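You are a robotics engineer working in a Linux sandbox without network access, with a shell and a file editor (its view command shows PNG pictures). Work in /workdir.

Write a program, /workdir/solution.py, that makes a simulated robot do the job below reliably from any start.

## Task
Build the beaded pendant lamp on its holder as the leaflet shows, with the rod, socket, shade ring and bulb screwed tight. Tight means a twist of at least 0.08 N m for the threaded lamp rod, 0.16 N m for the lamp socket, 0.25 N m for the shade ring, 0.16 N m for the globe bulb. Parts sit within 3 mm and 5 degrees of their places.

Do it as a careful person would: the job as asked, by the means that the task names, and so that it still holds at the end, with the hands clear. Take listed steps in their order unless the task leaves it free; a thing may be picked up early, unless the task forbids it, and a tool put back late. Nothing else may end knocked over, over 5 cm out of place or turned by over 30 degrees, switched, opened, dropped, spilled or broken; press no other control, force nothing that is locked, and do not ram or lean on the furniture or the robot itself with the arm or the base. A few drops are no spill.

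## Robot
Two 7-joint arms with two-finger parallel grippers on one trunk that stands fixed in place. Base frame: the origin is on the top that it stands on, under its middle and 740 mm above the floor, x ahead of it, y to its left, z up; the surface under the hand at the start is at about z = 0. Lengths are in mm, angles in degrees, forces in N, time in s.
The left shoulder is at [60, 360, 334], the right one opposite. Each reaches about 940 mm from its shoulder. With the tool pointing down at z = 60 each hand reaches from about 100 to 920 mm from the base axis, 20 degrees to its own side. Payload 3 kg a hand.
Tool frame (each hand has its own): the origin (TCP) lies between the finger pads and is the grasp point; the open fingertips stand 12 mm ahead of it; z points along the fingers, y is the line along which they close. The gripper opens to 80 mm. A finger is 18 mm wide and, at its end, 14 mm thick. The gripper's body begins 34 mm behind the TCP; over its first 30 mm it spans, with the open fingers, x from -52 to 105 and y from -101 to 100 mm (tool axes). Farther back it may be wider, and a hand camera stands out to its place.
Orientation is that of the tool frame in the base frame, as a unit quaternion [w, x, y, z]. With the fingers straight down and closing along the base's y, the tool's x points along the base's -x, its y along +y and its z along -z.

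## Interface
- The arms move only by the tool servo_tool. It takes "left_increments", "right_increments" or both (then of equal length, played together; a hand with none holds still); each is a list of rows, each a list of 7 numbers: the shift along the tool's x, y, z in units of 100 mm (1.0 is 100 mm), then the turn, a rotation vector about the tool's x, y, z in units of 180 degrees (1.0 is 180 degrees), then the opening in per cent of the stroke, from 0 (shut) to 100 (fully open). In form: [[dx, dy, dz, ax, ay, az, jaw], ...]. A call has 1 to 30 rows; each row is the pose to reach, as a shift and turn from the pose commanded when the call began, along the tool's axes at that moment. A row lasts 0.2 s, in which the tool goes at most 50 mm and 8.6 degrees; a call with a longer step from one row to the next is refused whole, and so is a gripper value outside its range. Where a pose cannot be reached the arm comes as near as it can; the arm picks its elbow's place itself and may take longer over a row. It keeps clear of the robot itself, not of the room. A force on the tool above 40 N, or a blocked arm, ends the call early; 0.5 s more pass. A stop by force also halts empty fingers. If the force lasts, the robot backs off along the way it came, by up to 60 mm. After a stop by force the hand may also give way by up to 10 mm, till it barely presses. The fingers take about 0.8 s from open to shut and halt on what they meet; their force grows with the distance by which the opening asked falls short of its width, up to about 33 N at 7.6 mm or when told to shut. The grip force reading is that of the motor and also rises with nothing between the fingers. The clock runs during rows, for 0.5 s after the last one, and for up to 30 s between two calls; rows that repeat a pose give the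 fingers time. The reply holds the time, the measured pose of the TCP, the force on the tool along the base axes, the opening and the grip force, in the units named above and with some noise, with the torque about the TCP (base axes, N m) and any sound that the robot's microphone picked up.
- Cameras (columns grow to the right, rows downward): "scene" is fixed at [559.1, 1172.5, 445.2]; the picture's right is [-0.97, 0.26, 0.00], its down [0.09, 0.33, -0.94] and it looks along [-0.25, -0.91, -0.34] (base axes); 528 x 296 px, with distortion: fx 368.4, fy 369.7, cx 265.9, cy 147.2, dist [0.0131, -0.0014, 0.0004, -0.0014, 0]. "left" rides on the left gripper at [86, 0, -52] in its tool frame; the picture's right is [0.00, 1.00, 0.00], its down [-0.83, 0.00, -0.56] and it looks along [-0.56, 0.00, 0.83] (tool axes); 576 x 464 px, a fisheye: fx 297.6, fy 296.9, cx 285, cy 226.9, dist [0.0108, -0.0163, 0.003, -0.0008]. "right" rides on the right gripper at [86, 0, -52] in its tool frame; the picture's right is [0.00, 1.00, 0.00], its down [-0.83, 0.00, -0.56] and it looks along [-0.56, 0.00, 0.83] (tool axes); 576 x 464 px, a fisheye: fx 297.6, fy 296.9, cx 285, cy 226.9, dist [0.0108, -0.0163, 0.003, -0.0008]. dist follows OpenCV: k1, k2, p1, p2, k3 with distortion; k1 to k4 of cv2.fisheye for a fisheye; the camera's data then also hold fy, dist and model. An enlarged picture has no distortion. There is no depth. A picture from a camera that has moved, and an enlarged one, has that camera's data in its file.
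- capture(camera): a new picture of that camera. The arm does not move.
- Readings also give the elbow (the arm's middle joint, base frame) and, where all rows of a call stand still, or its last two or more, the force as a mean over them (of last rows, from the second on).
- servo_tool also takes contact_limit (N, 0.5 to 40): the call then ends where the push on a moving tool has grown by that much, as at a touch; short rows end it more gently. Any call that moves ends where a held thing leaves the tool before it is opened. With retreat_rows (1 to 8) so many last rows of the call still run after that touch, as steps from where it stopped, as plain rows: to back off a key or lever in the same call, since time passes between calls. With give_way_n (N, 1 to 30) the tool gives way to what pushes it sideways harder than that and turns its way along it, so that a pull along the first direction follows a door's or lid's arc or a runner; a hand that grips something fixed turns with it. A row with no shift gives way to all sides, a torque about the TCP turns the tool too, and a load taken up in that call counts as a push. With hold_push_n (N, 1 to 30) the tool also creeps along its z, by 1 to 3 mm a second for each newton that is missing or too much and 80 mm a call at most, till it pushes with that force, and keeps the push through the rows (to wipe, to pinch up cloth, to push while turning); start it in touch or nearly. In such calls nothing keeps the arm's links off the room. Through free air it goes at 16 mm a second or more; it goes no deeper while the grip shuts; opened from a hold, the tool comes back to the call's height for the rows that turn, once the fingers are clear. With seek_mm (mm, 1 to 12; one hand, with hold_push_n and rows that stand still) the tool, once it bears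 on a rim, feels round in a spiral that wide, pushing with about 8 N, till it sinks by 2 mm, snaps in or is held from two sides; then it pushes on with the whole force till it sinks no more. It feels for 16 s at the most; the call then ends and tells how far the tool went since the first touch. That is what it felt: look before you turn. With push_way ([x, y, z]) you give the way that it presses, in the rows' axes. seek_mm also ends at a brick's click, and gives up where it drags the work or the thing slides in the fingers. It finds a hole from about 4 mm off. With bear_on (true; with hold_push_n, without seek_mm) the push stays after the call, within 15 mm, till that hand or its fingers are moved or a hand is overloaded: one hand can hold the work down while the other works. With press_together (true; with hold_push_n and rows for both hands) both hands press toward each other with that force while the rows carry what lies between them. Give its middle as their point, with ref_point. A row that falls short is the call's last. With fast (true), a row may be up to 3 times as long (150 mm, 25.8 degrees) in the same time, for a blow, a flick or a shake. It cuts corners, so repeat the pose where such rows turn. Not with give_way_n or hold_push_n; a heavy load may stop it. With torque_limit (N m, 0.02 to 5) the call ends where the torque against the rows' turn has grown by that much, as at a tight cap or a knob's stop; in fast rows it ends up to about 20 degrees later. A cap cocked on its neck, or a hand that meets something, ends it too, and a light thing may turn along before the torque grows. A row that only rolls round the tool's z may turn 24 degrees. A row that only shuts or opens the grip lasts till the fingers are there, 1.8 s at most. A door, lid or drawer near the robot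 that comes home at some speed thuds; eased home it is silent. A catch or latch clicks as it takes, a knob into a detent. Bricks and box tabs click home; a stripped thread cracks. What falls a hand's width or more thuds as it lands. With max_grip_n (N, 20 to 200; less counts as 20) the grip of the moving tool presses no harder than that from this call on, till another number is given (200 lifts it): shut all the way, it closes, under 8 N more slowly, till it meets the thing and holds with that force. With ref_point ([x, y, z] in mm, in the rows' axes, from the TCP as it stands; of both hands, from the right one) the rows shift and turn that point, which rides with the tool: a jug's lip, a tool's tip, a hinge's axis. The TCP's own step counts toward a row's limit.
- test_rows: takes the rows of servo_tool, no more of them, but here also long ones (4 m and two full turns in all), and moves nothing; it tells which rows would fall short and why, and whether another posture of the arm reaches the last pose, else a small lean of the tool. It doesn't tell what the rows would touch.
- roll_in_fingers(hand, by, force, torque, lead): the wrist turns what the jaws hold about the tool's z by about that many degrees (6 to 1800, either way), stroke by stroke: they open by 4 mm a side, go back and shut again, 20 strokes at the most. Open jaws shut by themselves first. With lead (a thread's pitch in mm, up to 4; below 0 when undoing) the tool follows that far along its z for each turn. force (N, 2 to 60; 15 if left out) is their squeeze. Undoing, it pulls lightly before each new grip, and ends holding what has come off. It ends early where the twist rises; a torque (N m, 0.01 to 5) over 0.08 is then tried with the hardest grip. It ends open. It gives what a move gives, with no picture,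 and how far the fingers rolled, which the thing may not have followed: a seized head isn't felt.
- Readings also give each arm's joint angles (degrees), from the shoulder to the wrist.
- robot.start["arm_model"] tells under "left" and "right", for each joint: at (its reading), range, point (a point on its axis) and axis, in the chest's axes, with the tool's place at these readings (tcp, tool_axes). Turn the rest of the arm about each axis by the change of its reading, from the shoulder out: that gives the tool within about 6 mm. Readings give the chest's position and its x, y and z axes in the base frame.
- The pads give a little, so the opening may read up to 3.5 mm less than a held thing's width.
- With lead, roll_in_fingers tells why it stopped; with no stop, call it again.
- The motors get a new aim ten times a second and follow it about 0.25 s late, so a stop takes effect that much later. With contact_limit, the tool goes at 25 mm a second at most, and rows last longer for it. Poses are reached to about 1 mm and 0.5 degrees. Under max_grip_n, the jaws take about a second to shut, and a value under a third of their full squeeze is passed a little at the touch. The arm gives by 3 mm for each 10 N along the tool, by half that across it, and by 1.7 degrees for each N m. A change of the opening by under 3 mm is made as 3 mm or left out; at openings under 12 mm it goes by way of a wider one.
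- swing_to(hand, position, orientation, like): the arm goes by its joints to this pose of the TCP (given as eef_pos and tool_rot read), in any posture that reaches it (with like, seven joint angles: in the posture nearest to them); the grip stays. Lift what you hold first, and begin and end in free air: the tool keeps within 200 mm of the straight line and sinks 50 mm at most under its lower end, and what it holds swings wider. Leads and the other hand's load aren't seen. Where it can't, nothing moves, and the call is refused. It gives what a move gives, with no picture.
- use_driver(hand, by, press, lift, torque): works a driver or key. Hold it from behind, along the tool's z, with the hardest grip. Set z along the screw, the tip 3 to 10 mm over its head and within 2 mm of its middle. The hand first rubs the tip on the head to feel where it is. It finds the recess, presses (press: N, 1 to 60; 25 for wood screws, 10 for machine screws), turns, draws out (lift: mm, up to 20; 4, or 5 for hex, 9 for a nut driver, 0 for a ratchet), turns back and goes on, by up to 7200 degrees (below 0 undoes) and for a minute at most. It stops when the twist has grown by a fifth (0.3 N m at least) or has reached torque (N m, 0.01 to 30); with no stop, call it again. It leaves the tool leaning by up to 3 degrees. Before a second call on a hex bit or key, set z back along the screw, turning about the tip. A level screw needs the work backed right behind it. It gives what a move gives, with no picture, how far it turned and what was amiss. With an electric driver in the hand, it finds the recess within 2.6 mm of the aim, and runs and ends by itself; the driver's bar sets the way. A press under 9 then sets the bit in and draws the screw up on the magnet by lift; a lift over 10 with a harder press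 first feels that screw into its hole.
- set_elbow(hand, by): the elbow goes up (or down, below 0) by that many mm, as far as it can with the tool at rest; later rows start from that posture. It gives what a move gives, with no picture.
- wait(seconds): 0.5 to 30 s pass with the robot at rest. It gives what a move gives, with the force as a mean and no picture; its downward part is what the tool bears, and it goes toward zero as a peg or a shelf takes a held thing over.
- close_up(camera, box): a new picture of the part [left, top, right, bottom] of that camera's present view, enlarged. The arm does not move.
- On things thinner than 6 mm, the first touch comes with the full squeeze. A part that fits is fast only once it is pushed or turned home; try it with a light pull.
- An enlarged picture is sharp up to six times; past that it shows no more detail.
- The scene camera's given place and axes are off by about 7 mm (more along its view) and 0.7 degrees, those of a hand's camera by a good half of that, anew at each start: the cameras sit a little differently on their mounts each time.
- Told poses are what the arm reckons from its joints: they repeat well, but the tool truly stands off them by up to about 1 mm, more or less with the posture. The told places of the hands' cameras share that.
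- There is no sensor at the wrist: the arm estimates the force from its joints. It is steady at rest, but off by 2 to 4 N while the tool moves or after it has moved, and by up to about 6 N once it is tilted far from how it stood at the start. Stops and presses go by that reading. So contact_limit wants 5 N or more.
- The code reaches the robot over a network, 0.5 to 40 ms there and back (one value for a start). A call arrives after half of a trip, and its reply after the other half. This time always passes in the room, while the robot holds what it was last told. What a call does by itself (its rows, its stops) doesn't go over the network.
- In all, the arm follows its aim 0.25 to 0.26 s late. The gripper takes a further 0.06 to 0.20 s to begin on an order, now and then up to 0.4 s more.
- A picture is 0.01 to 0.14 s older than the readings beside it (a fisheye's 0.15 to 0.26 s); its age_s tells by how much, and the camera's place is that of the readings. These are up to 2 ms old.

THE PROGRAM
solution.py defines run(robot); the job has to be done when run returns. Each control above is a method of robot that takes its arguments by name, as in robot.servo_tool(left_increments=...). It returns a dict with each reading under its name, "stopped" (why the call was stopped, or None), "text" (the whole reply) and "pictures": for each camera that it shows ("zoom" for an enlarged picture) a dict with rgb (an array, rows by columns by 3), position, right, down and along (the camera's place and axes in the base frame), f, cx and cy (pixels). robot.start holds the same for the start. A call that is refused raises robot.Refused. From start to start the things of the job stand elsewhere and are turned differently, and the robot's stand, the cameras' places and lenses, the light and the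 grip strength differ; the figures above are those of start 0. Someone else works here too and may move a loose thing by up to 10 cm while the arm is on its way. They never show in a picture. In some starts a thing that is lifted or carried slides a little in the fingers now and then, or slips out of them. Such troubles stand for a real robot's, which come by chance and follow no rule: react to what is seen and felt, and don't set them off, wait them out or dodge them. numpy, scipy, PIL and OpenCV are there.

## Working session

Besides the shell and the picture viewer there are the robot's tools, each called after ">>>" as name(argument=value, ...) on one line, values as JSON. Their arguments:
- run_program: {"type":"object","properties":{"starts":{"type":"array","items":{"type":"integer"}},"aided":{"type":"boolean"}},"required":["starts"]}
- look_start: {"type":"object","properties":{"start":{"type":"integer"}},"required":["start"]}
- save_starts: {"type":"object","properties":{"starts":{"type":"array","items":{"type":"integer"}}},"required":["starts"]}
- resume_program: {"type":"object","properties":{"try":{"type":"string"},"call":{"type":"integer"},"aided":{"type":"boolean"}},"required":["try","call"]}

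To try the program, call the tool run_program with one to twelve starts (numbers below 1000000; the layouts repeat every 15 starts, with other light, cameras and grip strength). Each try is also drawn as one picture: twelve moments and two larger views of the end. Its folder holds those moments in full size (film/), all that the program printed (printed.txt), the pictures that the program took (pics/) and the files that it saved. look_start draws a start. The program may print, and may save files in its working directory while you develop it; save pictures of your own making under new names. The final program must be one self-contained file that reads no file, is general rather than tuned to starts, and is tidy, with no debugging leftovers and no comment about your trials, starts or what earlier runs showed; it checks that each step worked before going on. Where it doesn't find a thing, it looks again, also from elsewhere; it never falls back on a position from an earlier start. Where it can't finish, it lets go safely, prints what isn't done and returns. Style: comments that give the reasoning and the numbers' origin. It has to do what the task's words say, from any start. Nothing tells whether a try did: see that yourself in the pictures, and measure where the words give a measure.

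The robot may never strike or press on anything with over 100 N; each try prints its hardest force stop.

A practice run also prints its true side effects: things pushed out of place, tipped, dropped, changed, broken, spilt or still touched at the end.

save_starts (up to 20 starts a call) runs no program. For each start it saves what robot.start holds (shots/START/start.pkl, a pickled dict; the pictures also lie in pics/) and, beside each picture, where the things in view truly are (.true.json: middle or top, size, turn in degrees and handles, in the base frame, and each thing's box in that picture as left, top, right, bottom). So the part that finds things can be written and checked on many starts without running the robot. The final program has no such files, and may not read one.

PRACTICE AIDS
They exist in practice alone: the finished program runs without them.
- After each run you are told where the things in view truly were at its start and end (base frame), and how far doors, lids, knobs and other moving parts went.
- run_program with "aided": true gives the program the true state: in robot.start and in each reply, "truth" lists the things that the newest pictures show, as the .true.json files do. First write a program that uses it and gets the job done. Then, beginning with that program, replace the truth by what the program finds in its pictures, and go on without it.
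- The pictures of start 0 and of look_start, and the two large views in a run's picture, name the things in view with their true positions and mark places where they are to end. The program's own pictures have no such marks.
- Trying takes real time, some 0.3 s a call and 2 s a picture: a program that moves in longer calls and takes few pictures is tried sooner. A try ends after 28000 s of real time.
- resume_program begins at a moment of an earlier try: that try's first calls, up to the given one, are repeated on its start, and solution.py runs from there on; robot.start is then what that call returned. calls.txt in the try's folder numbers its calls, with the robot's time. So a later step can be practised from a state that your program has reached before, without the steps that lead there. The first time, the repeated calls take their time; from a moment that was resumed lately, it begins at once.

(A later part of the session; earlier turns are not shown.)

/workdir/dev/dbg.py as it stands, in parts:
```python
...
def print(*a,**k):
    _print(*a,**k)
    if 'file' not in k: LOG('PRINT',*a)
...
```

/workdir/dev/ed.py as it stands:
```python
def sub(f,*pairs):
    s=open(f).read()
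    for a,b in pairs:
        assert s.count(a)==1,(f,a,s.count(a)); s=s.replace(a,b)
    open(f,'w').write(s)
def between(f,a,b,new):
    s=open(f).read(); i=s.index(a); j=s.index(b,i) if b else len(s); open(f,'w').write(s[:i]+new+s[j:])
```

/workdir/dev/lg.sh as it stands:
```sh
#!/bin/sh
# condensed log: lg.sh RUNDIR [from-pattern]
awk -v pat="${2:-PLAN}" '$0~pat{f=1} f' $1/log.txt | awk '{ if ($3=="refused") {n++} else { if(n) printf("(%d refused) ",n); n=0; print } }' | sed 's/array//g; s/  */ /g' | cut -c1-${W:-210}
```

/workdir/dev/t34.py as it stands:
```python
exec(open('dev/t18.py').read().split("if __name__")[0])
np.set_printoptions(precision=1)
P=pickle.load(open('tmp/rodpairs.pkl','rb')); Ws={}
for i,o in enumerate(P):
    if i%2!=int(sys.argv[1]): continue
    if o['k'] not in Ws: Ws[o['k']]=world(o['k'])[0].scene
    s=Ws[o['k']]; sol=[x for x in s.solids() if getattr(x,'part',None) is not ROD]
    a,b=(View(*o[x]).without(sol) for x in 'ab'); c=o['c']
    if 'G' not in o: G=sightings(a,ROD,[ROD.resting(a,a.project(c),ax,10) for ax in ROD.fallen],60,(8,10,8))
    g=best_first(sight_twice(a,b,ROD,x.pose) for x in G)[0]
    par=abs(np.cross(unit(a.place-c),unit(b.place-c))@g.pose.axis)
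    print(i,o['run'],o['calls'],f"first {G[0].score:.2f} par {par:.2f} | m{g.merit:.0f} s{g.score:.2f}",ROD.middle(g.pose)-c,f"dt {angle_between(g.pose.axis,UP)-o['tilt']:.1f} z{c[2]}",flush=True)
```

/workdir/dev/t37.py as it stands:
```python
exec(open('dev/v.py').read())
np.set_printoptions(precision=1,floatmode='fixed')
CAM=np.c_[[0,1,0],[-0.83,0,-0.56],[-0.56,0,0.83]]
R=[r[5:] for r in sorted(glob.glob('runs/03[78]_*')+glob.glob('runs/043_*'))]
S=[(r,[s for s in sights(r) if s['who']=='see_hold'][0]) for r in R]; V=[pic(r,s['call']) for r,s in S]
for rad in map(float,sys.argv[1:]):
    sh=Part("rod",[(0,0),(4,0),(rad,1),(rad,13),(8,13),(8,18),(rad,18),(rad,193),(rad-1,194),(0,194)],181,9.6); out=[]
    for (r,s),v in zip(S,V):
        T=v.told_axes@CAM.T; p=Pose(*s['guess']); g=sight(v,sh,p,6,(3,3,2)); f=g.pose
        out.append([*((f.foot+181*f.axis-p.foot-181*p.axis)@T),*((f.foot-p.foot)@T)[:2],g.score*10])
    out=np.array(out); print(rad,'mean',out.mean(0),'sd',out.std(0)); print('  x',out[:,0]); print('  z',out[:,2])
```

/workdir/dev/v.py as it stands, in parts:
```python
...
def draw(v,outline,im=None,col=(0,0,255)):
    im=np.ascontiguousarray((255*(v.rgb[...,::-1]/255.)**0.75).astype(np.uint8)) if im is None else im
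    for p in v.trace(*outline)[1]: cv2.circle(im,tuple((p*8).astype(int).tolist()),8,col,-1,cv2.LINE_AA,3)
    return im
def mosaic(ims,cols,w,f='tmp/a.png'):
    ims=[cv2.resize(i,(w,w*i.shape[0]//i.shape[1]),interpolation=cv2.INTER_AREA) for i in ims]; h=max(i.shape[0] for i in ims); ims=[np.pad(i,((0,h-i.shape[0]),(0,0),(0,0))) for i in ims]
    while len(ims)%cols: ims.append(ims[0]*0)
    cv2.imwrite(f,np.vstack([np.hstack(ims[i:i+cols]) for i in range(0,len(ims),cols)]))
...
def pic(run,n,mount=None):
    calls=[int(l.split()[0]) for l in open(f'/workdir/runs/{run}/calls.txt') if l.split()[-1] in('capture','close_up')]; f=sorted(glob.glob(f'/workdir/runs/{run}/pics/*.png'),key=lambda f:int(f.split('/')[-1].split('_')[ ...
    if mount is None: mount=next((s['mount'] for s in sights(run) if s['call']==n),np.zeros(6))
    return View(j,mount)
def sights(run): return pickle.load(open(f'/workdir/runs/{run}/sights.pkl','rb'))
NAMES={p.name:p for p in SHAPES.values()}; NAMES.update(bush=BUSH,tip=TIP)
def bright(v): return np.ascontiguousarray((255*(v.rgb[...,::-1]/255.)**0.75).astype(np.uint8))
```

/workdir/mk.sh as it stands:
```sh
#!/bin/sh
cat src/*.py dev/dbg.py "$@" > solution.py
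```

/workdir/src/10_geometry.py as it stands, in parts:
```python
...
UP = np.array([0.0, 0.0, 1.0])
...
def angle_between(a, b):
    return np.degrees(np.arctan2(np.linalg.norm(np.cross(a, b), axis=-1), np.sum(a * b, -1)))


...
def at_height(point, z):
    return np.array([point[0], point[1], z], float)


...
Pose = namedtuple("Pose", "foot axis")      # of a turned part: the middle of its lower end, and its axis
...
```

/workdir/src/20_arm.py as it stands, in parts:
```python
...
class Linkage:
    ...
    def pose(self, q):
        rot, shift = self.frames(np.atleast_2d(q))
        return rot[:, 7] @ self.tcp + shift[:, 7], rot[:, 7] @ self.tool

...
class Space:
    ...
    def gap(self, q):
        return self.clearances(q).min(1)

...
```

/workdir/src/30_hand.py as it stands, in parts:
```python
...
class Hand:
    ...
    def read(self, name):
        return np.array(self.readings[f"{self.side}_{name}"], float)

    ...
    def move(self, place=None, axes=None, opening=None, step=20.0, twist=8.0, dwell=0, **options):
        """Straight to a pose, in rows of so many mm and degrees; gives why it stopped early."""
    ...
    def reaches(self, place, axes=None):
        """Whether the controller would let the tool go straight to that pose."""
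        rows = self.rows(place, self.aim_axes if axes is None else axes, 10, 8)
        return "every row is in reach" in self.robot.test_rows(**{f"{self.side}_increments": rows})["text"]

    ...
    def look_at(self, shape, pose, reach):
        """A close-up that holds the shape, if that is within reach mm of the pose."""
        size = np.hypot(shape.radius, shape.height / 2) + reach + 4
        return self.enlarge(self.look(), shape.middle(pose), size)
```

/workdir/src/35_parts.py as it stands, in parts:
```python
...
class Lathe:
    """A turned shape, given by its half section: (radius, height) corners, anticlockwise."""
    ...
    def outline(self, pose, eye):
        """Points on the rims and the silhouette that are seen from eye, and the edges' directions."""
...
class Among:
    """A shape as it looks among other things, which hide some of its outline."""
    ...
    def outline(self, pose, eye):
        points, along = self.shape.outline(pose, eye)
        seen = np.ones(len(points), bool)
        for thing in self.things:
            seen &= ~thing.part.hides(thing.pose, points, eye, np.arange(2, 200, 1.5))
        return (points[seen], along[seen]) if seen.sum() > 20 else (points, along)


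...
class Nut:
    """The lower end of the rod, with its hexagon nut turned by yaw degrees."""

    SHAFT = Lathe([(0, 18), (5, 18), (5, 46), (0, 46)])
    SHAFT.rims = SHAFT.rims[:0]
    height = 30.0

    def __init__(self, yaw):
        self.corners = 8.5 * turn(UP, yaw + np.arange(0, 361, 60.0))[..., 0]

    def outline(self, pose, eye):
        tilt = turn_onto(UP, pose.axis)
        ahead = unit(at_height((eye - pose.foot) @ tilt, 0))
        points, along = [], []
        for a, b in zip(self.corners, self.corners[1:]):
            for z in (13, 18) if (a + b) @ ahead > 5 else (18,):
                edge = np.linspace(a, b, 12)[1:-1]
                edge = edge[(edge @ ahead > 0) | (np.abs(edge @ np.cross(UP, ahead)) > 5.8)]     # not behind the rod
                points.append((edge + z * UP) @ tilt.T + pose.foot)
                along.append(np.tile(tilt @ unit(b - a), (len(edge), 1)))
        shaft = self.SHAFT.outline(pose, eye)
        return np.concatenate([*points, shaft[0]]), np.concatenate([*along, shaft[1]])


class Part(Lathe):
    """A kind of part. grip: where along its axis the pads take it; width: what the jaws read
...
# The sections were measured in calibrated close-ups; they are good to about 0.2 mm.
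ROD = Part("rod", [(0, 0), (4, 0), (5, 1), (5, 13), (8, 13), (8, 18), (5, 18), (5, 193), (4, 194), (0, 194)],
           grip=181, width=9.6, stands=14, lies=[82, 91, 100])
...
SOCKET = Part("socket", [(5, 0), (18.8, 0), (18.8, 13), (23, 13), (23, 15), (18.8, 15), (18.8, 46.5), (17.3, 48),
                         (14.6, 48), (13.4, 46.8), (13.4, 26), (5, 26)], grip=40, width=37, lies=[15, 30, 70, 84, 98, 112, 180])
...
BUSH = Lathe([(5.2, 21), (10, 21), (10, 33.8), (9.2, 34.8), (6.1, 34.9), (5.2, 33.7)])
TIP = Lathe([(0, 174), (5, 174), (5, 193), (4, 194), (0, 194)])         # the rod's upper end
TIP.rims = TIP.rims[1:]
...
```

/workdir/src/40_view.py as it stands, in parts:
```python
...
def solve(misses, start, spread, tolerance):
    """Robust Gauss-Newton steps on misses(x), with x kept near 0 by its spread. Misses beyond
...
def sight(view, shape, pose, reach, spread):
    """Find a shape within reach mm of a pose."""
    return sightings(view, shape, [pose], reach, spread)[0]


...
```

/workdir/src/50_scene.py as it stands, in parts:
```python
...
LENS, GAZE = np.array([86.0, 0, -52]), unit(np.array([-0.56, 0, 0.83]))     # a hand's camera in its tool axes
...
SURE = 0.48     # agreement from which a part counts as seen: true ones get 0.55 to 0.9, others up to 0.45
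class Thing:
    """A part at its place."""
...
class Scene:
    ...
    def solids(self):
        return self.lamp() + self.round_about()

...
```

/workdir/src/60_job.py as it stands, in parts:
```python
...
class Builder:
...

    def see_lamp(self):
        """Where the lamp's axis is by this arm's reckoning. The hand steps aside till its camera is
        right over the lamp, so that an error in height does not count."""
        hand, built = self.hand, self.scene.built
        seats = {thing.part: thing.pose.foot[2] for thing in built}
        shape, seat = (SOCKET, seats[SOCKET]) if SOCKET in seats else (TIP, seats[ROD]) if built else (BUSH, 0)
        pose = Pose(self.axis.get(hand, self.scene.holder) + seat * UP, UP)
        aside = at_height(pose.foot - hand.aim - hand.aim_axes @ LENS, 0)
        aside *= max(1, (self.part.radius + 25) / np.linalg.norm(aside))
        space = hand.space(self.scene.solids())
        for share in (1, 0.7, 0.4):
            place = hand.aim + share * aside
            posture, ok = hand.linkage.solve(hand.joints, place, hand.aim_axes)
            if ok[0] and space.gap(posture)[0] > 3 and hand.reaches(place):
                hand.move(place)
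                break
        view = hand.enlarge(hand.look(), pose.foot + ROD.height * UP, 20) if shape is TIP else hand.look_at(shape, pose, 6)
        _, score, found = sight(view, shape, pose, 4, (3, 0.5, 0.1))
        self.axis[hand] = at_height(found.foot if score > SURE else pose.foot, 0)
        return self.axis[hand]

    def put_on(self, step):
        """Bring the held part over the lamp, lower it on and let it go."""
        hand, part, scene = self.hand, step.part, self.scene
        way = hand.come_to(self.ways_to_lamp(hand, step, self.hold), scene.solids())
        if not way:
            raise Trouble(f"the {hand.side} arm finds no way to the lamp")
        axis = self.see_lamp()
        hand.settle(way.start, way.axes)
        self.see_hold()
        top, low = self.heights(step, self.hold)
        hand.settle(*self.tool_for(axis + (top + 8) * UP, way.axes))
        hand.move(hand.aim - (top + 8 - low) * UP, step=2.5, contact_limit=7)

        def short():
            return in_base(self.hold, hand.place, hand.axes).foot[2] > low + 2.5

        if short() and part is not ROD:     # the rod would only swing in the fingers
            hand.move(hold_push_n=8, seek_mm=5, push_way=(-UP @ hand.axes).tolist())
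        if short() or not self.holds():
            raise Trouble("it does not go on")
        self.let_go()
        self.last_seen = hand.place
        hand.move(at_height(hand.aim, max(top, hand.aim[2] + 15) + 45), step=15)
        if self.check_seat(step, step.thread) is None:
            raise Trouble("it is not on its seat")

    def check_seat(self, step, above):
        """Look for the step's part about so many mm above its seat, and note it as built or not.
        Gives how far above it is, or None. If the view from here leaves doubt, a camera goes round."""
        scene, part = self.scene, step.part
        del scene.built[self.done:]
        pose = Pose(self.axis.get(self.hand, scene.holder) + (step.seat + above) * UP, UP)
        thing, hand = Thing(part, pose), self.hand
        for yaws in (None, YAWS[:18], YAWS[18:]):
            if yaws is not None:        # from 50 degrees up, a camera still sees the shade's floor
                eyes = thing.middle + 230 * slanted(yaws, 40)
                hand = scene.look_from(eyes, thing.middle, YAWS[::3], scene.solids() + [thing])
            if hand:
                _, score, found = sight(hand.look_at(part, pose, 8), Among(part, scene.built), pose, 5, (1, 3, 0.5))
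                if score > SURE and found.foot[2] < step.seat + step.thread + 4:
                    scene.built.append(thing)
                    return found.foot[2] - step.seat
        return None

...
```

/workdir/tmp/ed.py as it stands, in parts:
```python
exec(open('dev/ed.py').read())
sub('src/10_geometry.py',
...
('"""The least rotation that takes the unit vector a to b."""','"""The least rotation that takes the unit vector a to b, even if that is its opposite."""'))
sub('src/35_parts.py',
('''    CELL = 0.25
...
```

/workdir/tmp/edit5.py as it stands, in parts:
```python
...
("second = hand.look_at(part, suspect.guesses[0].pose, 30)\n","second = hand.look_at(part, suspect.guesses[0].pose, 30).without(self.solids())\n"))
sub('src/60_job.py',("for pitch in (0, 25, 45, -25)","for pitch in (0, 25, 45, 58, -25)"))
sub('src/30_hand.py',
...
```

```bash
cd /workdir && python - <<'EOF'
exec(open('dev/ed.py').read())
sub('src/35_parts.py',
('SHAFT = Lathe([(0, 18), (5, 18), (5, 46), (0, 46)])','SHAFT = Lathe([(0, 18), (4.8, 18), (4.8, 46), (0, 46)])'),
('''ROD = Part("rod", [(0, 0), (4, 0), (5, 1), (5, 13), (8, 13), (8, 18), (5, 18), (5, 193), (4, 194), (0, 194)],''',
 '''ROD = Part("rod", [(0, 0), (4, 0), (4.8, 1), (4.8, 13), (8, 13), (8, 18), (4.8, 18), (4.8, 193), (3.8, 194), (0, 194)],'''),
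('TIP = Lathe([(0, 174), (5, 174), (5, 193), (4, 194), (0, 194)])         # ','TIP = Lathe([(0, 174), (4.8, 174), (4.8, 193), (3.8, 194), (0, 194)])       # '))
EOF
cat > dev/t38.py <<'EOF'
# re-run logged sights of rod / tip with the present model
exec(open('dev/v.py').read())
R=[r[5:] for r in sorted(glob.glob('runs/043_*'))]; D={}
for r in R:
    for s in sights(r):
        if s['name'] in('rod','tip') and s['who']!='recognise':
            v=pic(r,s['call']); g=sight(v,NAMES[s['name']],Pose(*s['guess']),s['reach'],s['spread'])
            D.setdefault((s['who'],s['name']),[]).append([s['score'],g.score,np.linalg.norm(g.pose.foot-s['pose'][0])])
for k,v in D.items(): print(k,len(v),'mean',np.mean(v,0),'min',np.min(v,0),'max',np.max(v,0))
EOF
python dev/t38.py; (python dev/t34.py 0 > tmp/o0.txt & python dev/t34.py 1 > tmp/o1.txt; wait; sort -n tmp/o0.txt tmp/o1.txt | cut -d'|' -f2)
```

```text
('close_in', 'rod') 12 mean [0.64 0.66 0.66] min [0.58 0.58 0.25] max [0.73 0.72 2.23]
('see_hold', 'rod') 6 mean [0.63 0.67 2.63] min [0.5  0.58 1.47] max [0.72 0.73 6.78]
('check_seat', 'rod') 12 mean [0.69 0.69 2.21] min [0.56 0.55 0.57] max [0.78 0.78 6.14]
('see_lamp', 'tip') 54 mean [0.72 0.72 0.45] min [0. 0. 0.] max [0.94 0.91 2.53]
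 m76 s0.54 [-2.7 -5.1 -0.9] dt -0.6 z16.0
 m66 s0.52 [-1.4  1.9  6.7] dt 1.7 z6.0
 m30 s0.43 [ -3.6 -15.9   0.7] dt -2.1 z6.0
 m64 s0.51 [ -0.3 -16.5   2. ] dt -2.1 z6.0
 m-13 s0.32 [  0.    6.4 -16.5] dt -2.0 z23.0
 m87 s0.57 [-2.3  2.   1.8] dt -0.6 z23.0
 m65 s0.52 [-0.1  1.3  0.7] dt 0.7 z6.0
 m113 s0.64 [-2.3 -1.7  0.6] dt -0.7 z6.0
 m89 s0.57 [-1.5 -3.   0.3] dt -2.3 z6.0
 m73 s0.54 [-2.8 -2.2  0.7] dt -1.9 z6.0
 m67 s0.53 [-1.4 -2.1 -0.4] dt -0.6 z6.0
 m82 s0.56 [-0.9 -2.  -0.2] dt -0.5 z6.0
 m21 s0.40 [-3.1 -2.9 -4.3] dt 5.0 z6.0
 m99 s0.60 [ 0.5 -1.4 -0.1] dt -0.1 z6.0
 m43 s0.46 [-3.2 -4.  -0.1] dt -1.0 z6.0
 m74 s0.52 [  8.4   3.3 -71.6] dt 102.3 z44.0
 m101 s0.61 [-1.2 -2.1  0.3] dt -1.3 z6.0
 m39 s0.45 [-2.  -2.   0.4] dt -0.5 z6.0
 m79 s0.55 [-3.8 -2.6  0.3] dt 0.2 z6.0
 m65 s0.52 [-1.9 -2.9  7.3] dt -0.3 z6.0
```

```bash
cd /workdir && cat > dev/t39.py <<'EOF'
exec(open('dev/v.py').read())
np.set_printoptions(precision=1,floatmode='fixed')
R=[r[5:] for r in sorted(glob.glob('runs/03[78]_*')+glob.glob('runs/04[23]_*'))]; ims=[]
for r in R:
    line=r
    for s in sights(r):
        if s['name']=='rod' and s['who']=='check_seat':
            v=pic(r,s['call']); g=sight(v,ROD,Pose(*s['guess']),s['reach'],s['spread'])
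            line+=f" | exp {s['guess'][0][2]:.0f} old {s['pose'][0][2]:.1f} new {g.pose.foot[2]:.1f} s{g.score:.2f}"
            if abs(g.pose.foot[2]-s['guess'][0][2])>2: ims.append(draw(v,ROD.outline(g.pose,v.place),draw(v,ROD.outline(Pose(*s['guess']),v.place),None,(0,255,0))))
    print(line)
if ims: mosaic(ims[:4],4,480)
for r in R[-6:]:
    print(r,[round(float(s['score']),2) for s in sights(r) if s['who']=='see_lamp'])
EOF
python dev/t39.py
```

```text
037_start15 | exp 28 old 26.3 new 26.7 s0.66 | exp 22 old 22.0 new 23.3 s0.68
037_start18 | exp 28 old 25.6 new 27.4 s0.76 | exp 22 old 22.4 new 23.6 s0.63
037_start21 | exp 28 old 25.1 new 27.7 s0.70 | exp 22 old 21.8 new 23.2 s0.63
037_start24 | exp 28 old 25.5 new 26.5 s0.61 | exp 22 old 22.0 new 22.6 s0.50
038_start17 | exp 28 old 26.7 new 28.7 s0.73 | exp 22 old 21.5 new 22.7 s0.66
038_start19 | exp 28 old 26.1 new 26.8 s0.60 | exp 22 old 22.7 new 24.1 s0.65
038_start20 | exp 28 old 24.4 new 26.2 s0.70 | exp 22 old 21.0 new 21.9 s0.66
038_start22 | exp 28 old 26.2 new 27.5 s0.62 | exp 22 old 22.0 new 22.5 s0.68
038_start23 | exp 28 old 27.0 new 28.0 s0.66 | exp 22 old 22.0 new 23.8 s0.63
038_start36 | exp 28 old 25.9 new 26.8 s0.71 | exp 22 old 22.5 new 22.2 s0.54
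042_start12 | exp 28 old 25.8 new 27.1 s0.73 | exp 22 old 19.4 new 21.5 s0.68
042_start14 | exp 28 old 23.3 new 23.6 s0.25 | exp 28 old 19.4 new 19.4 s0.11 | exp 28 old 18.8 new 19.0 s0.11 | exp 28 old 22.7 new 22.6 s0.22 | exp 28 old 20.9 new 23.4 s0.07 | exp 28 old 20.6 new 17.4 s0.12 | exp 28 old 24.8 new 29.5 s0.79 | exp 22 old 22.8 new 23.8 s0.64
042_start6 | exp 28 old 25.7 new 27.2 s0.73 | exp 22 old 21.6 new 22.5 s0.68
042_start7 | exp 28 old 26.7 new 31.7 s0.71 | exp 22 old 22.3 new 20.7 s0.52
043_start15 | exp 28 old 27.5 new 27.4 s0.67 | exp 22 old 21.3 new 23.1 s0.66
043_start16 | exp 28 old 24.9 new 27.3 s0.71 | exp 22 old 21.2 new 23.5 s0.74
043_start21 | exp 28 old 26.9 new 29.1 s0.70 | exp 22 old 21.9 new 24.3 s0.75
043_start22 | exp 28 old 25.4 new 26.4 s0.64 | exp 22 old 20.8 new 21.1 s0.60
043_start25 | exp 28 old 25.5 new 27.9 s0.71 | exp 22 old 21.6 new 23.3 s0.78
043_start27 | exp 28 old 26.8 new 28.5 s0.73 | exp 22 old 22.3 new 28.2 s0.55
043_start15 [0.72, 0.77, 0.82, 0.83, 0.68, 0.73, 0.72, 0.85, 0.21, 0.66, 0.69, 0.38, 0.67]
043_start16 [0.82, 0.81, 0.69, 0.75, 0.7, 0.76, 0.73, 0.24, 0.77, 0.87, 0.77, 0.74, 0.8]
043_start21 [0.84, 0.83, 0.89, 0.79, 0.94, 0.82, 0.79, 0.87, 0.82, 0.0, 0.85, 0.7, 0.83]
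043_start22 [0.81, 0.85, 0.79, 0.58, 0.65, 0.64, 0.75, 0.2, 0.78, 0.75, 0.75, 0.74, 0.72]
043_start25 [0.86, 0.84, 0.85, 0.06, 0.89, 0.85, 0.74, 0.74, 0.73, 0.89, 0.8, 0.74, 0.84]
043_start27 [0.85, 0.82, 0.87, 0.0, 0.86, 0.86, 0.81, 0.89, 0.85, 0.84, 0.75, 0.73, 0.87]
```

```bash
cd /workdir && cat > dev/t40.py <<'EOF'
exec(open('dev/v.py').read())
ims=[]
for r in ('043_start27',):
    s=[s for s in sights(r) if s['name']=='rod' and s['who']=='check_seat'][-1]
    v=pic(r,s['call']); g=sight(v,ROD,Pose(*s['guess']),s['reach'],s['spread'])
    im=draw(v,ROD.outline(g.pose,v.place),draw(v,ROD.outline(Pose(*s['guess']),v.place),None,(0,255,0))); ims+=[im[100:340,170:410],bright(v)[100:340,170:410]]
for r in [r[5:] for r in sorted(glob.glob('runs/043_*'))]:
    for s in sights(r):
        if s['who']=='see_lamp' and s['score']<0.3:
            v=pic(r,s['call']); ims.append(draw(v,NAMES[s['name']].outline(Pose(*s['guess']),v.place),None,(0,255,0)))
mosaic(ims,4,400)
EOF
python dev/t40.py
```

```text
(no output)
```

View /workdir/tmp/a.png

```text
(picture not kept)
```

```bash
cd /workdir
python - <<'EOF'
exec(open('dev/ed.py').read())
sub('src/35_parts.py',
('TIP = Lathe([(0, 174), (4.8, 174), (4.8, 193), (3.8, 194), (0, 194)])       # ','TIP = Lathe([(0, 0), (4.8, 0), (4.8, 19), (3.8, 20), (0, 20)])      # '))
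between('src/60_job.py','    def see_lamp(self):','    def put_on(self, step):','''    def see_lamp(self):
        """Where the lamp's axis is by this arm's reckoning. The hand steps aside till its camera is
        right over the lamp, so that an error in height does not count, or as far as it still sees it."""
        hand, built = self.hand, self.scene.built
        tops = {thing.part: thing.pose.foot[2] + thing.part.height for thing in built}
        shape, top = (SOCKET, tops[SOCKET]) if SOCKET in tops else (TIP, tops[ROD]) if built else (BUSH, BUSH.height)
        pose = Pose(self.axis.get(hand, self.scene.holder) + (top - shape.height) * UP, UP)
        towards = at_height(pose.foot, top) - hand.aim - hand.aim_axes @ LENS
        aside = at_height(towards, 0) * max(1, (self.part.radius + 25) / np.hypot(*towards[:2]))
        space = hand.space(self.scene.solids())
        for shift in np.outer([1, 0.85, 0.7, 0.55, 0.4], aside):
            posture, ok = hand.linkage.solve(hand.joints, hand.aim + shift, hand.aim_axes)
            if (angle_between(towards - shift, hand.aim_axes @ GAZE) < 37       # the picture ends at 44 degrees
                    and ok[0] and space.gap(posture)[0] > 3 and hand.reaches(hand.aim + shift)):
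                hand.move(hand.aim + shift)
                break
        _, score, found = sight(hand.look_at(shape, pose, 6), shape, pose, 4, (3, 0.5, 0.1))
        self.axis[hand] = at_height(found.foot if score > SURE else pose.foot, 0)
        return self.axis[hand]

''')
sub('src/60_job.py',
("""        thing, hand = Thing(part, pose), self.hand
""","""        thing, hand = Thing(part, pose), self.hand
        shape = TIP if part is ROD else part        # the rod's shaft tells nothing of its height
        pose = Pose(pose.foot + (part.height - shape.height) * UP, UP)
"""),
("""                _, score, found = sight(hand.look_at(part, pose, 8), Among(part, scene.built), pose, 5, (1, 3, 0.5))
                if score > SURE and found.foot[2] < step.seat + step.thread + 4:
                    scene.built.append(thing)
                    return found.foot[2] - step.seat
""","""                _, score, found = sight(hand.look_at(shape, pose, 8), Among(shape, scene.built), pose, 5, (1, 3, 0.5))
                seen = above + found.foot[2] - pose.foot[2]
                if score > SURE and seen < step.thread + 4:
                    scene.built.append(thing)
                    return seen
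"""))
EOF
cat > dev/t41.py <<'EOF'
exec(open('dev/v.py').read())
R=[r[5:] for r in sorted(glob.glob('runs/03[78]_*')+glob.glob('runs/043_*'))]; a=[]; b=[]
for r in R:
    for s in sights(r):
        if s['name']=='rod' and s['who']=='check_seat' or s['name']=='tip' and s['score']>.5 and r[:3]=='043':
            v=pic(r,s['call']); p=Pose(s['guess'][0]+174*UP,UP); g=sight(v,TIP,p,5,(1,3,.5))
            (a if s['name']=='rod' else b).append([g.pose.foot[2]-p.foot[2],g.score])
np.set_printoptions(precision=1)
print(np.array(a)[:,0]); print(np.round(np.array(a)[:,1],2).tolist()); print(np.array(b)[:,0])
EOF
python dev/t41.py
```

```text
[-1.4  0.2 -1.5  2.5 -0.3  0.9 -1.3  0.3  0.8 -0.2 -0.5  1.7 -0.7  0.8  0.4  0.4 -0.5  1.7 -0.1  1.2 -0.3  2.1 -1.2  1.3  1.3  1.8 -1.2 -1.4 -1.1 -0.2  1.3  2. ]
[0.57, 0.5, 0.63, 0.53, 0.51, 0.4, 0.43, 0.3, 0.58, 0.38, 0.39, 0.46, 0.53, 0.39, 0.41, 0.51, 0.46, 0.35, 0.63, 0.3, 0.55, 0.54, 0.57, 0.62, 0.52, 0.58, 0.58, 0.33, 0.51, 0.64, 0.58, 0.45]
[-0.2 -1.1  2.  -2.9 -2.8  9.4  2.  -0.3 -1.2  1.7  1.7  2.  -1.4  2.2  5.6  4.  -0.6 -0.   1.2  0.4 -0.2  3.4  3.4  2.1 -1.4 -1.6 -0.4  5.4 -0.1  4.4  6.2  2.7 -0.7  1.1  0.1  1.9  5.3  1.   8.2
  8.  -1.   0.5  5.2  2.7 -0.5  1.2  2.9 11.3]
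```

```bash
cd /workdir && ./mk.sh && python -c "import ast;ast.parse(open('solution.py').read())" && cp -r src old/src_044
```

```text
(no output)
```

>>> run_program(starts=[18,23,30,36,26,29], aided=true)

```text
start 18: the program ran to its end; ended at 1473 s after 796 calls; force stops 0; side effects: none; picture: runs/044_start18/film.png
truly, at the start (base frame, mm): pendant canopy middle [612.0, 450.0, 20.0], turned -130.0 degrees; brass collar middle [308.0, 220.0, 6.0], turned -110.0 degrees; large ribbed bead middle [409.0, 556.0, 21.0], turned -164.0 degrees; brass collar middle [260.0, 323.0, 6.0], turned -122.0 degrees; medium ribbed bead middle [524.0, 612.0, 18.0], turned -165.0 degrees; brass collar middle [299.0, 302.0, 6.0], turned -134.0 degrees; small ribbed bead middle [335.0, 484.0, 14.0], turned -173.0 degrees; socket cup middle [77.0, 116.0, 7.0], turned -144.0 degrees; drum shade middle [171.0, -19.0, 20.0], turned -137.0 degrees; threaded lamp rod middle [61.0, -81.0, 111.0], turned -135.0 degrees; globe bulb middle [20.0, -122.0, 44.0], turned -135.0 degrees; leaflet middle [450.0, 168.0, 133.0], turned -136.0 degrees
truly, at the end (base frame, mm): pendant canopy middle [202.0, 244.0, 38.0], turned 175.0 degrees; brass collar middle [201.0, 244.0, 165.0], turned -175.0 degrees; large ribbed bead middle [201.0, 244.0, 91.0], turned 142.0 degrees; medium ribbed bead middle [202.0, 245.0, 142.0], turned 169.0 degrees; small ribbed bead middle [202.0, 245.0, 185.0], turned 144.0 degrees; socket cup middle [201.0, 244.0, 206.0], turned 71.0 degrees; drum shade middle [201.0, 245.0, 239.0], turned 134.0 degrees; threaded lamp rod middle [202.0, 244.0, 119.0], turned -177.0 degrees; lamp socket middle [202.0, 244.0, 228.0],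 turned -132.0 degrees; shade ring middle [202.0, 244.0, 229.0], turned 117.0 degrees; globe bulb middle [202.0, 244.0, 268.0], turned 94.0 degrees; leaflet middle [450.0, 168.0, 133.0], turned -136.0 degrees
collar: neither hand reaches it
collar: the right arm finds no way to it
The lamp is built.
clock 1473 calls 787 real 1399 cpu 182

start 23: the program ran to its end; ended at 1094 s after 665 calls; force stops 0; side effects: none; picture: runs/044_start23/film.png
truly, at the start (base frame, mm): pendant canopy middle [442.0, 456.0, 20.0], turned -91.0 degrees; brass collar middle [328.0, 109.0, 6.0], turned -56.0 degrees; large ribbed bead middle [195.0, 321.0, 21.0], turned -90.0 degrees; medium ribbed bead middle [201.0, 427.0, 18.0], turned -97.0 degrees; brass collar middle [274.0, 162.0, 6.0], turned -71.0 degrees; small ribbed bead middle [286.0, 354.0, 14.0], turned -108.0 degrees; socket cup middle [240.0, -156.0, 7.0], turned -90.0 degrees; drum shade middle [470.0, -167.0, 20.0], turned -89.0 degrees; threaded lamp rod middle [400.0, -314.0, 111.0], turned -90.0 degrees; globe bulb middle [400.0, -372.0, 44.0], turned -90.0 degrees; leaflet middle [538.0, 140.0, 133.0], turned -92.0 degrees
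truly, at the end (base frame, mm): pendant canopy middle [270.0, 15.0, 38.0], turned -163.0 degrees; brass collar middle [270.0, 14.0, 64.0], turned -148.0 degrees; large ribbed bead middle [270.0, 14.0, 91.0], turned -83.0 degrees; brass collar middle [270.0, 16.0, 165.0], turned -145.0 degrees; medium ribbed bead middle [269.0, 15.0, 142.0], turned -170.0 degrees; brass collar middle [271.0, 14.0, 118.0], turned -103.0 degrees; small ribbed bead middle [270.0, 15.0, 185.0], turned -169.0 degrees; socket cup middle [270.0, 15.0, 206.0], turned -82.0 degrees; drum shade middle [270.0, 15.0, 239.0], turned -53.0 degrees; lamp socket middle [270.0, 15.0, 228.0], turned -54.0 degrees; shade ring middle [270.0, 15.0, 229.0], turned 56.0 degrees; globe bulb middle [270.0, 15.0, 268.0], turned 156.0 degrees; leaflet middle [538.0, 140.0, 133.0], turned -92.0 degrees
The lamp is built.
clock 1094 calls 663 real 1046 cpu 103

start 30: the program ran to its end; ended at 1307 s after 724 calls; force stops 0; side effects: none; picture: runs/044_start30/film.png
truly, at the start (base frame, mm): pendant canopy middle [624.0, 490.0, 20.0], turned -132.0 degrees; brass collar middle [211.0, 384.0, 6.0], turned -171.0 degrees; large ribbed bead middle [474.0, 384.0, 21.0], turned -141.0 degrees; brass collar middle [374.0, 446.0, 6.0], turned -138.0 degrees; medium ribbed bead middle [546.0, 576.0, 18.0], turned -115.0 degrees; brass collar middle [368.0, 314.0, 6.0], turned -148.0 degrees; small ribbed bead middle [346.0, 549.0, 14.0], turned -106.0 degrees; socket cup middle [89.0, 144.0, 7.0], turned -164.0 degrees; drum shade middle [185.0, 1.0, 20.0], turned -142.0 degrees; threaded lamp rod middle [61.0, -81.0, 111.0], turned -135.0 degrees; shade ring middle [-110.0,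 -3.0, 7.0], turned -135.0 degrees; globe bulb middle [20.0, -122.0, 44.0], turned -135.0 degrees; leaflet middle [471.0, 152.0, 133.0], turned -136.0 degrees
truly, at the end (base frame, mm): pendant canopy middle [202.0, 244.0, 38.0], turned -170.0 degrees; brass collar middle [201.0, 245.0, 64.0], turned 85.0 degrees; large ribbed bead middle [202.0, 245.0, 91.0], turned 103.0 degrees; brass collar middle [201.0, 244.0, 165.0], turned -164.0 degrees; medium ribbed bead middle [202.0, 244.0, 142.0], turned 142.0 degrees; brass collar middle [201.0, 244.0, 118.0], turned -120.0 degrees; small ribbed bead middle [201.0, 244.0, 185.0], turned 174.0 degrees; drum shade middle [201.0, 245.0, 239.0], turned 89.0 degrees; lamp socket middle [202.0, 244.0, 228.0], turned -16.0 degrees; shade ring middle [202.0, 244.0, 229.0], turned -82.0 degrees; globe bulb middle [202.0, 244.0, 268.0], turned -106.0 degrees; leaflet middle [471.0, 152.0, 133.0], turned -136.0 degrees
The lamp is built.
clock 1307 calls 723 real 1189 cpu 142

start 36: the program ran to its end; ended at 1132 s after 670 calls; force stops 0; side effects: none; picture: runs/044_start36/film.png
truly, at the start (base frame, mm): pendant canopy middle [447.0, 471.0, 20.0], turned -99.0 degrees; brass collar middle [274.0, 145.0, 6.0], turned -106.0 degrees; large ribbed bead middle [212.0, 287.0, 21.0], turned -62.0 degrees; brass collar middle [299.0, 248.0, 6.0], turned -83.0 degrees; medium ribbed bead middle [148.0, 461.0, 18.0], turned -62.0 degrees; brass collar middle [370.0, 31.0, 6.0], turned -73.0 degrees; small ribbed bead middle [303.0, 306.0, 14.0], turned -83.0 degrees; socket cup middle [283.0, -159.0, 7.0], turned -79.0 degrees; drum shade middle [422.0, -198.0, 20.0], turned -104.0 degrees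; threaded lamp rod middle [400.0, -314.0, 111.0], turned -90.0 degrees; shade ring middle [196.0, -372.0, 7.0], turned -118.0 degrees; globe bulb middle [400.0, -372.0, 44.0], turned -90.0 degrees; leaflet middle [536.0, 133.0, 133.0], turned -85.0 degrees
truly, at the end (base frame, mm): pendant canopy middle [270.0, 15.0, 38.0], turned 172.0 degrees; large ribbed bead middle [269.0, 15.0, 91.0], turned -49.0 degrees; brass collar middle [270.0, 15.0, 165.0], turned -100.0 degrees; medium ribbed bead middle [271.0, 14.0, 142.0], turned -155.0 degrees; small ribbed bead middle [270.0, 14.0, 185.0], turned -100.0 degrees; socket cup middle [270.0, 15.0, 206.0], turned -67.0 degrees; drum shade middle [270.0, 16.0, 239.0], turned -88.0 degrees; lamp socket middle [270.0, 15.0, 228.0], turned 167.0 degrees; shade ring middle [270.0, 15.0, 229.0], turned -47.0 degrees; globe bulb middle [270.0, 15.0, 268.0], turned 150.0 degrees; leaflet middle [536.0, 133.0, 133.0], turned -85.0 degrees
The lamp is built.
clock 1132 calls 670 real 1080 cpu 122

start 26: the program ran to its end; ended at 1084 s after 656 calls; force stops 0; side effects: none; picture: runs/044_start26/film.png
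truly, at the start (base frame, mm): pendant canopy middle [433.0, 344.0, 20.0], turned -95.0 degrees; brass collar middle [196.0, 55.0, 6.0], turned -89.0 degrees; large ribbed bead middle [187.0, 126.0, 21.0], turned -108.0 degrees; brass collar middle [281.0, 102.0, 6.0], turned -87.0 degrees; medium ribbed bead middle [265.0, 361.0, 18.0], turned -85.0 degrees; brass collar middle [340.0, 78.0, 6.0], turned -98.0 degrees; small ribbed bead middle [201.0, 309.0, 14.0], turned -72.0 degrees; socket cup middle [167.0, -215.0, 7.0], turned -97.0 degrees; drum shade middle [466.0, -287.0, 20.0], turned -109.0 degrees; threaded lamp rod middle [400.0, -414.0, 111.0], turned -90.0 degrees; lamp socket middle [222.0, -307.0, 24.0], turned -124.0 degrees; shade ring middle [326.0, -313.0, 7.0], turned -57.0 degrees; globe bulb middle [400.0, -472.0, 44.0], turned -90.0 degrees; leaflet middle [545.0, 50.0, 133.0], turned -92.0 degrees
truly, at the end (base frame, mm): pendant canopy middle [270.0, -85.0, 38.0], turned -153.0 degrees; drum shade middle [270.0, -84.0, 239.0], turned -158.0 degrees; lamp socket middle [270.0, -85.0, 228.0], turned -151.0 degrees; shade ring middle [270.0, -85.0, 229.0], turned -55.0 degrees; globe bulb middle [270.0, -85.0, 268.0], turned -158.0 degrees; leaflet middle [545.0, 50.0, 133.0], turned -92.0 degrees
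The lamp is built.
clock 1084 calls 656 real 995 cpu 73

start 29: the program ran to its end; ended at 1117 s after 667 calls; force stops 0; side effects: none; picture: runs/044_start29/film.png
truly, at the start (base frame, mm): pendant canopy middle [410.0, 456.0, 20.0], turned -84.0 degrees; large ribbed bead middle [282.0, 322.0, 21.0], turned -91.0 degrees; brass collar middle [176.0, 255.0, 6.0], turned -110.0 degrees; medium ribbed bead middle [182.0, 475.0, 18.0], turned -122.0 degrees; brass collar middle [241.0, 124.0, 6.0], turned -118.0 degrees; small ribbed bead middle [288.0, 434.0, 14.0], turned -91.0 degrees; socket cup middle [245.0, -157.0, 7.0], turned -101.0 degrees; drum shade middle [464.0, -178.0, 20.0], turned -84.0 degrees; threaded lamp rod middle [400.0, -314.0, 111.0], turned -90.0 degrees; lamp socket middle [326.0, -216.0, 24.0], turned -74.0 degrees; shade ring middle [313.0, -286.0, 7.0], turned -91.0 degrees; globe bulb middle [400.0, -372.0, 44.0], turned -90.0 degrees; leaflet middle [542.0, 132.0, 133.0], turned -95.0 degrees
truly, at the end (base frame, mm): pendant canopy middle [270.0, 15.0, 38.0], turned -129.0 degrees; large ribbed bead middle [270.0, 15.0, 91.0], turned -143.0 degrees; medium ribbed bead middle [270.0, 15.0, 142.0], turned 146.0 degrees; drum shade middle [270.0, 15.0, 239.0], turned -49.0 degrees; lamp socket middle [270.0, 15.0, 228.0], turned -14.0 degrees; shade ring middle [270.0, 15.0, 229.0], turned -104.0 degrees; globe bulb middle [270.0, 15.0, 268.0], turned 103.0 degrees; leaflet middle [542.0, 132.0, 133.0], turned -95.0 degrees
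collar: it is no longer where it was
The lamp is built.
clock 1117 calls 666 real 1002 cpu 82
```

```bash
cd /workdir
grep -h "check_seat tip\|  hold .* w 9" runs/044_*/log.txt | sed 's/array//g; s/  */ /g' | cut -c1-110; python - <<'EOF'
import pickle,glob
for f in sorted(glob.glob('runs/044_*/sights.pkl')):
    S=pickle.load(open(f,'rb')); print([round(float(s['score']),2) for s in S if s['who']=='see_lamp'])
EOF
W=170 dev/lg.sh runs/044_start18 | grep -v "sight \|hold\|let go" | sed -n 8,60p
```

```text
[170 168s] hold [ 0.9 -0.2 180.4] [-0.003, -0.006, -1.0] w 9.6
[132 117s] hold [ 1.1 0.6 179.6] [-0.009, -0.003, -1.0] w 9.4
[124 110s] hold [ 0. -1.1 181. ] [-0.007, -0.006, -1.0] w 9.7
[137 122s] hold [ -1.7 0.7 181. ] [-0.0, -0.003, -1.0] w 9.8
[134 141s] hold [ 48.5 0.6 173.3] [-0.245, -0.003, -0.969] w 9.8
[125 117s] hold [ -0.4 -0.5 180. ] [-0.008, -0.003, -1.0] w 9.6
[0.68, 0.77, 0.75, 0.74, 0.81, 0.79, 0.64, 0.81, 0.55, 0.22, 0.79, 0.57, 0.76]
[0.83, 0.88, 0.87, 0.21, 0.76, 0.87, 0.76, 0.73, 0.85, 0.86, 0.77, 0.62, 0.81]
[0.84, 0.86, 0.87, 0.69, 0.86, 0.83, 0.82, 0.77, 0.75, 0.84, 0.82, 0.84, 0.83]
[0.71, 0.88, 0.78, 0.72, 0.92, 0.86, 0.79, 0.83, 0.78, 0.9, 0.77, 0.86, 0.88]
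[0.63, 0.77, 0.76, 0.68, 0.66, 0.66, 0.8, 0.86, 0.31, 0.19, 0.34, 0.37, 0.56]
[0.84, 0.88, 0.88, 0.89, 0.8, 0.84, 0.78, 0.83, 0.79, 0.66, 0.85, 0.84, 0.81]
[195 366s] PLAN canopy [612.7 448.1 0.3] left (40, True)
[202 381s] come_to left (18, ([612.7, 448.1, 41.8]), ([-10., 50., 0., 85., 2., 85., 3.]), 'off', 0) 
[216 396s] come_to left (33, ([202.4, 243. , 190. ]), ([ 31., -24., 9., 166., 3., 78., -3.]), 'off', 1) 
[229 411s] servo_tool left [202.3, 244.4, 190.0] w 37.6 F [1.7, -0.8, 0.1] ['heard: thud'] 
[233 414s] PLAN collar [260.4 321.2 -0.1] right (20, True)
[241 442s] come_to right (59, ([260.4, 321.2, 15.9]), ([ 54., 72., 31., 56., -22., 76., 35.]), 'off', 1) 
[254 455s] come_to right (23, ([202. , 243.4, 190. ]), ([ 46., 30., 30., 103., 4., 60., 61.]), 'off', 0) 
[266 467s] servo_tool right [201.3, 244.4, 189.6] w 32.7 F [1.3, -0.2, 1.7] ['heard: thud'] 
[270 469s] PLAN large bead [409.9 554.3 -0.2] left (40, True)
[277 484s] come_to left (22, ([409.9, 554.3, 21.8]), ([-22., 32., -6., 125., 1., 63., -5.]), 'off', 0) 
[288 496s] come_to left (32, ([202.1, 243.3, 190. ]), ([ 16., -26., 21., 166., 11., 79., -4.]), 'off', 1) 
[300 508s] servo_tool left [201.1, 244.2, 190.1] w 60.1 F [1.2, -0.7, -0.3] ['heard: thud'] 
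[304 510s] PLAN collar [307.7 220.8 -0.1] None (0, False)
[304 510s] PRINT collar: neither hand reaches it
[307 526s] PLAN collar [307.7 220.8 -0.1] right (-15, True)
[308 542s] come_to right None 
[308 542s] PRINT collar: the right arm finds no way to it
[311 545s] PLAN collar [307.7 220.8 -0.1] left (-8, False)
[317 566s] come_to left (66, ([310.4, 218. , 14.6]), ([ -5., 23., 17., 153., -134., 2., 98.]), 'off', 2) 
(1 refused) [335 593s] come_to left (24, ([-188.6, 56.1, 14.7]), ([142., 23., -17., 153., -40., 1., 97.]), 'off', 1) 
[342 599s] servo_tool left [-187.6, 56.3, 14.1] w 23.1 F [-0.7, 0.5, -1.1] stopped in row 9 (left hand): the force on the tool changed by as much as was asked; the comman
[345 602s] PLAN collar [299.8 300. -0.1] right (20, True)
[357 626s] come_to right (29, ([299.8, 300. , 15.9]), ([67., 66., 3., 57., 2., 76., 14.]), 'off', 1) 
[370 640s] come_to right (21, ([201.2, 243.2, 190. ]), ([ 67., 26., 6., 103., 17., 61., 53.]), 'off', 1) 
[386 654s] PLAN medium bead [524.7 610.8 -0.4] left (40, True)
[392 668s] come_to left (20, ([524.7, 610.8, 18.1]), ([ 10., 51., -34., 103., 3., 65., -39.]), 'off', 0) 
[406 683s] come_to left (33, ([202.2, 243.2, 190. ]), ([ 13., -27., 29., 166., 10., 79., -11.]), 'off', 1) 
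[425 699s] PLAN collar [-190. 60. 0.] right (0, True)
(2 refused) [439 726s] come_to right (28, ([-190. , 60. , 13.5]), ([138., 30., -14., 136., 25., 16., -91.]), 'off', 4) 
(2 refused) [457 762s] come_to right (24, ([202.5, 243.3, 190. ]), ([ 99., 24., -24., 111., 13., 48., -102.]), 'off', 4) 
[472 775s] PLAN small bead [336.2 483.4 -0.2] left (40, True)
[480 791s] come_to left (25, ([336.2, 483.4, 16.5]), ([ 22., 30., -36., 144., 12., 52., -23.]), 'off', 1) 
[493 804s] come_to left (31, ([201.4, 243.8, 190. ]), ([ 24., -25., 17., 166., 5., 78., -6.]), 'off', 0) 
[509 818s] PLAN socket cup [ 77. 116.3 -0.6] right (0, True)
[519 834s] come_to right (32, ([ 77. , 116.3, 13.5]), ([ 31., 45., 49., 133., -69., 35., -120.]), 'off', 1) 
[534 851s] come_to right (16, ([201.9, 243.5, 214.6]), ([ 26., 33., 57., 109., -33., 56., -12.]), 'off', 1) 
[548 861s] PLAN socket [ 29.8 198.3 -0.2] right (0, True)
[556 872s] come_to right (37, ([ 29.9, 198.3, 39.8]), ([ 38., 52., 54., 119., -63., 45., 59.]), 'off', 2) 
[571 886s] come_to right (14, ([202. , 243.3, 249.9]), ([ 26., 28., 57., 108., -28., 59., -15.]), 'off', 0) 
[592 904s] come_to right (17, ([202.5, 243.1, 248. ]), ([ 26., 29., 57., 107., -28., 59., -49.]), 'off', 1) 
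[598 975s] roll_in_fingers right [202.3, 244.0, 246.3] w 56.8 F [1.5, -0.1, 0.1] 1060.0 7
[599 1023s] roll_in_fingers right [201.3, 244.8, 246.0] w 56.8 F [0.3, 0.1, -0.2] the twist at the wrist rose to the torque asked for 382.0 5
[604 1026s] PLAN shade [171. -18.9 -0.9] right (0, True)
[610 1036s] come_to right (28, ([232.6, -48.9, 30.1]), ([ 39., 17., 12., 159., -38., 6., 25.]), 'off', 2) 
[626 1055s] come_to right (17, ([236.5, 184.2, 250.6]), ([ 31., 12., 42., 119., -11., 52., 49.]), 'off', 0) 
[642 1070s] PLAN shade ring [-54.9 82.7 0.1] right (-15, True)
(2 refused) [655 1109s] come_to right (65, ([-54.9, 82.7, 15.5]), ([ 6., -95., 103., 126., 88., 89., 115.]), 'off', 5) 
[663 1117s] travel failed left [ 57.2 -19.3 -43.2 95.1 1.1 90. -45.9] [-90. 15. 0. 70. 0. 90. -45.]
[663 1117s] travel failed left [ 57.2 -19.3 -43.2 95.1 1.1 90. -45.9] [-105. 15. 0. 70. 0. 90. -45.]
[663 1117s] travel failed left [ 57.2 -19.3 -43.2 95.1 1.1 90. -45.9] [-90. 15. 45. 70. 0. 90. -45.]
[674 1146s] come_to right (30, ([202.2, 243.3, 244. ]), ([ -50., -41., 110., 104., 55., 75., -128.]), 'off', 1) 
[697 1169s] come_to right (23, ([201.6, 244.1, 241.5]), ([-48., -34., 117., 107., 34., 61., -89.]), 'off', 1) 
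[705 1237s] roll_in_fingers right [201.7, 244.1, 237.5] w 64.4 F [1.4, 0.6, 0.9] 570.0 7
```

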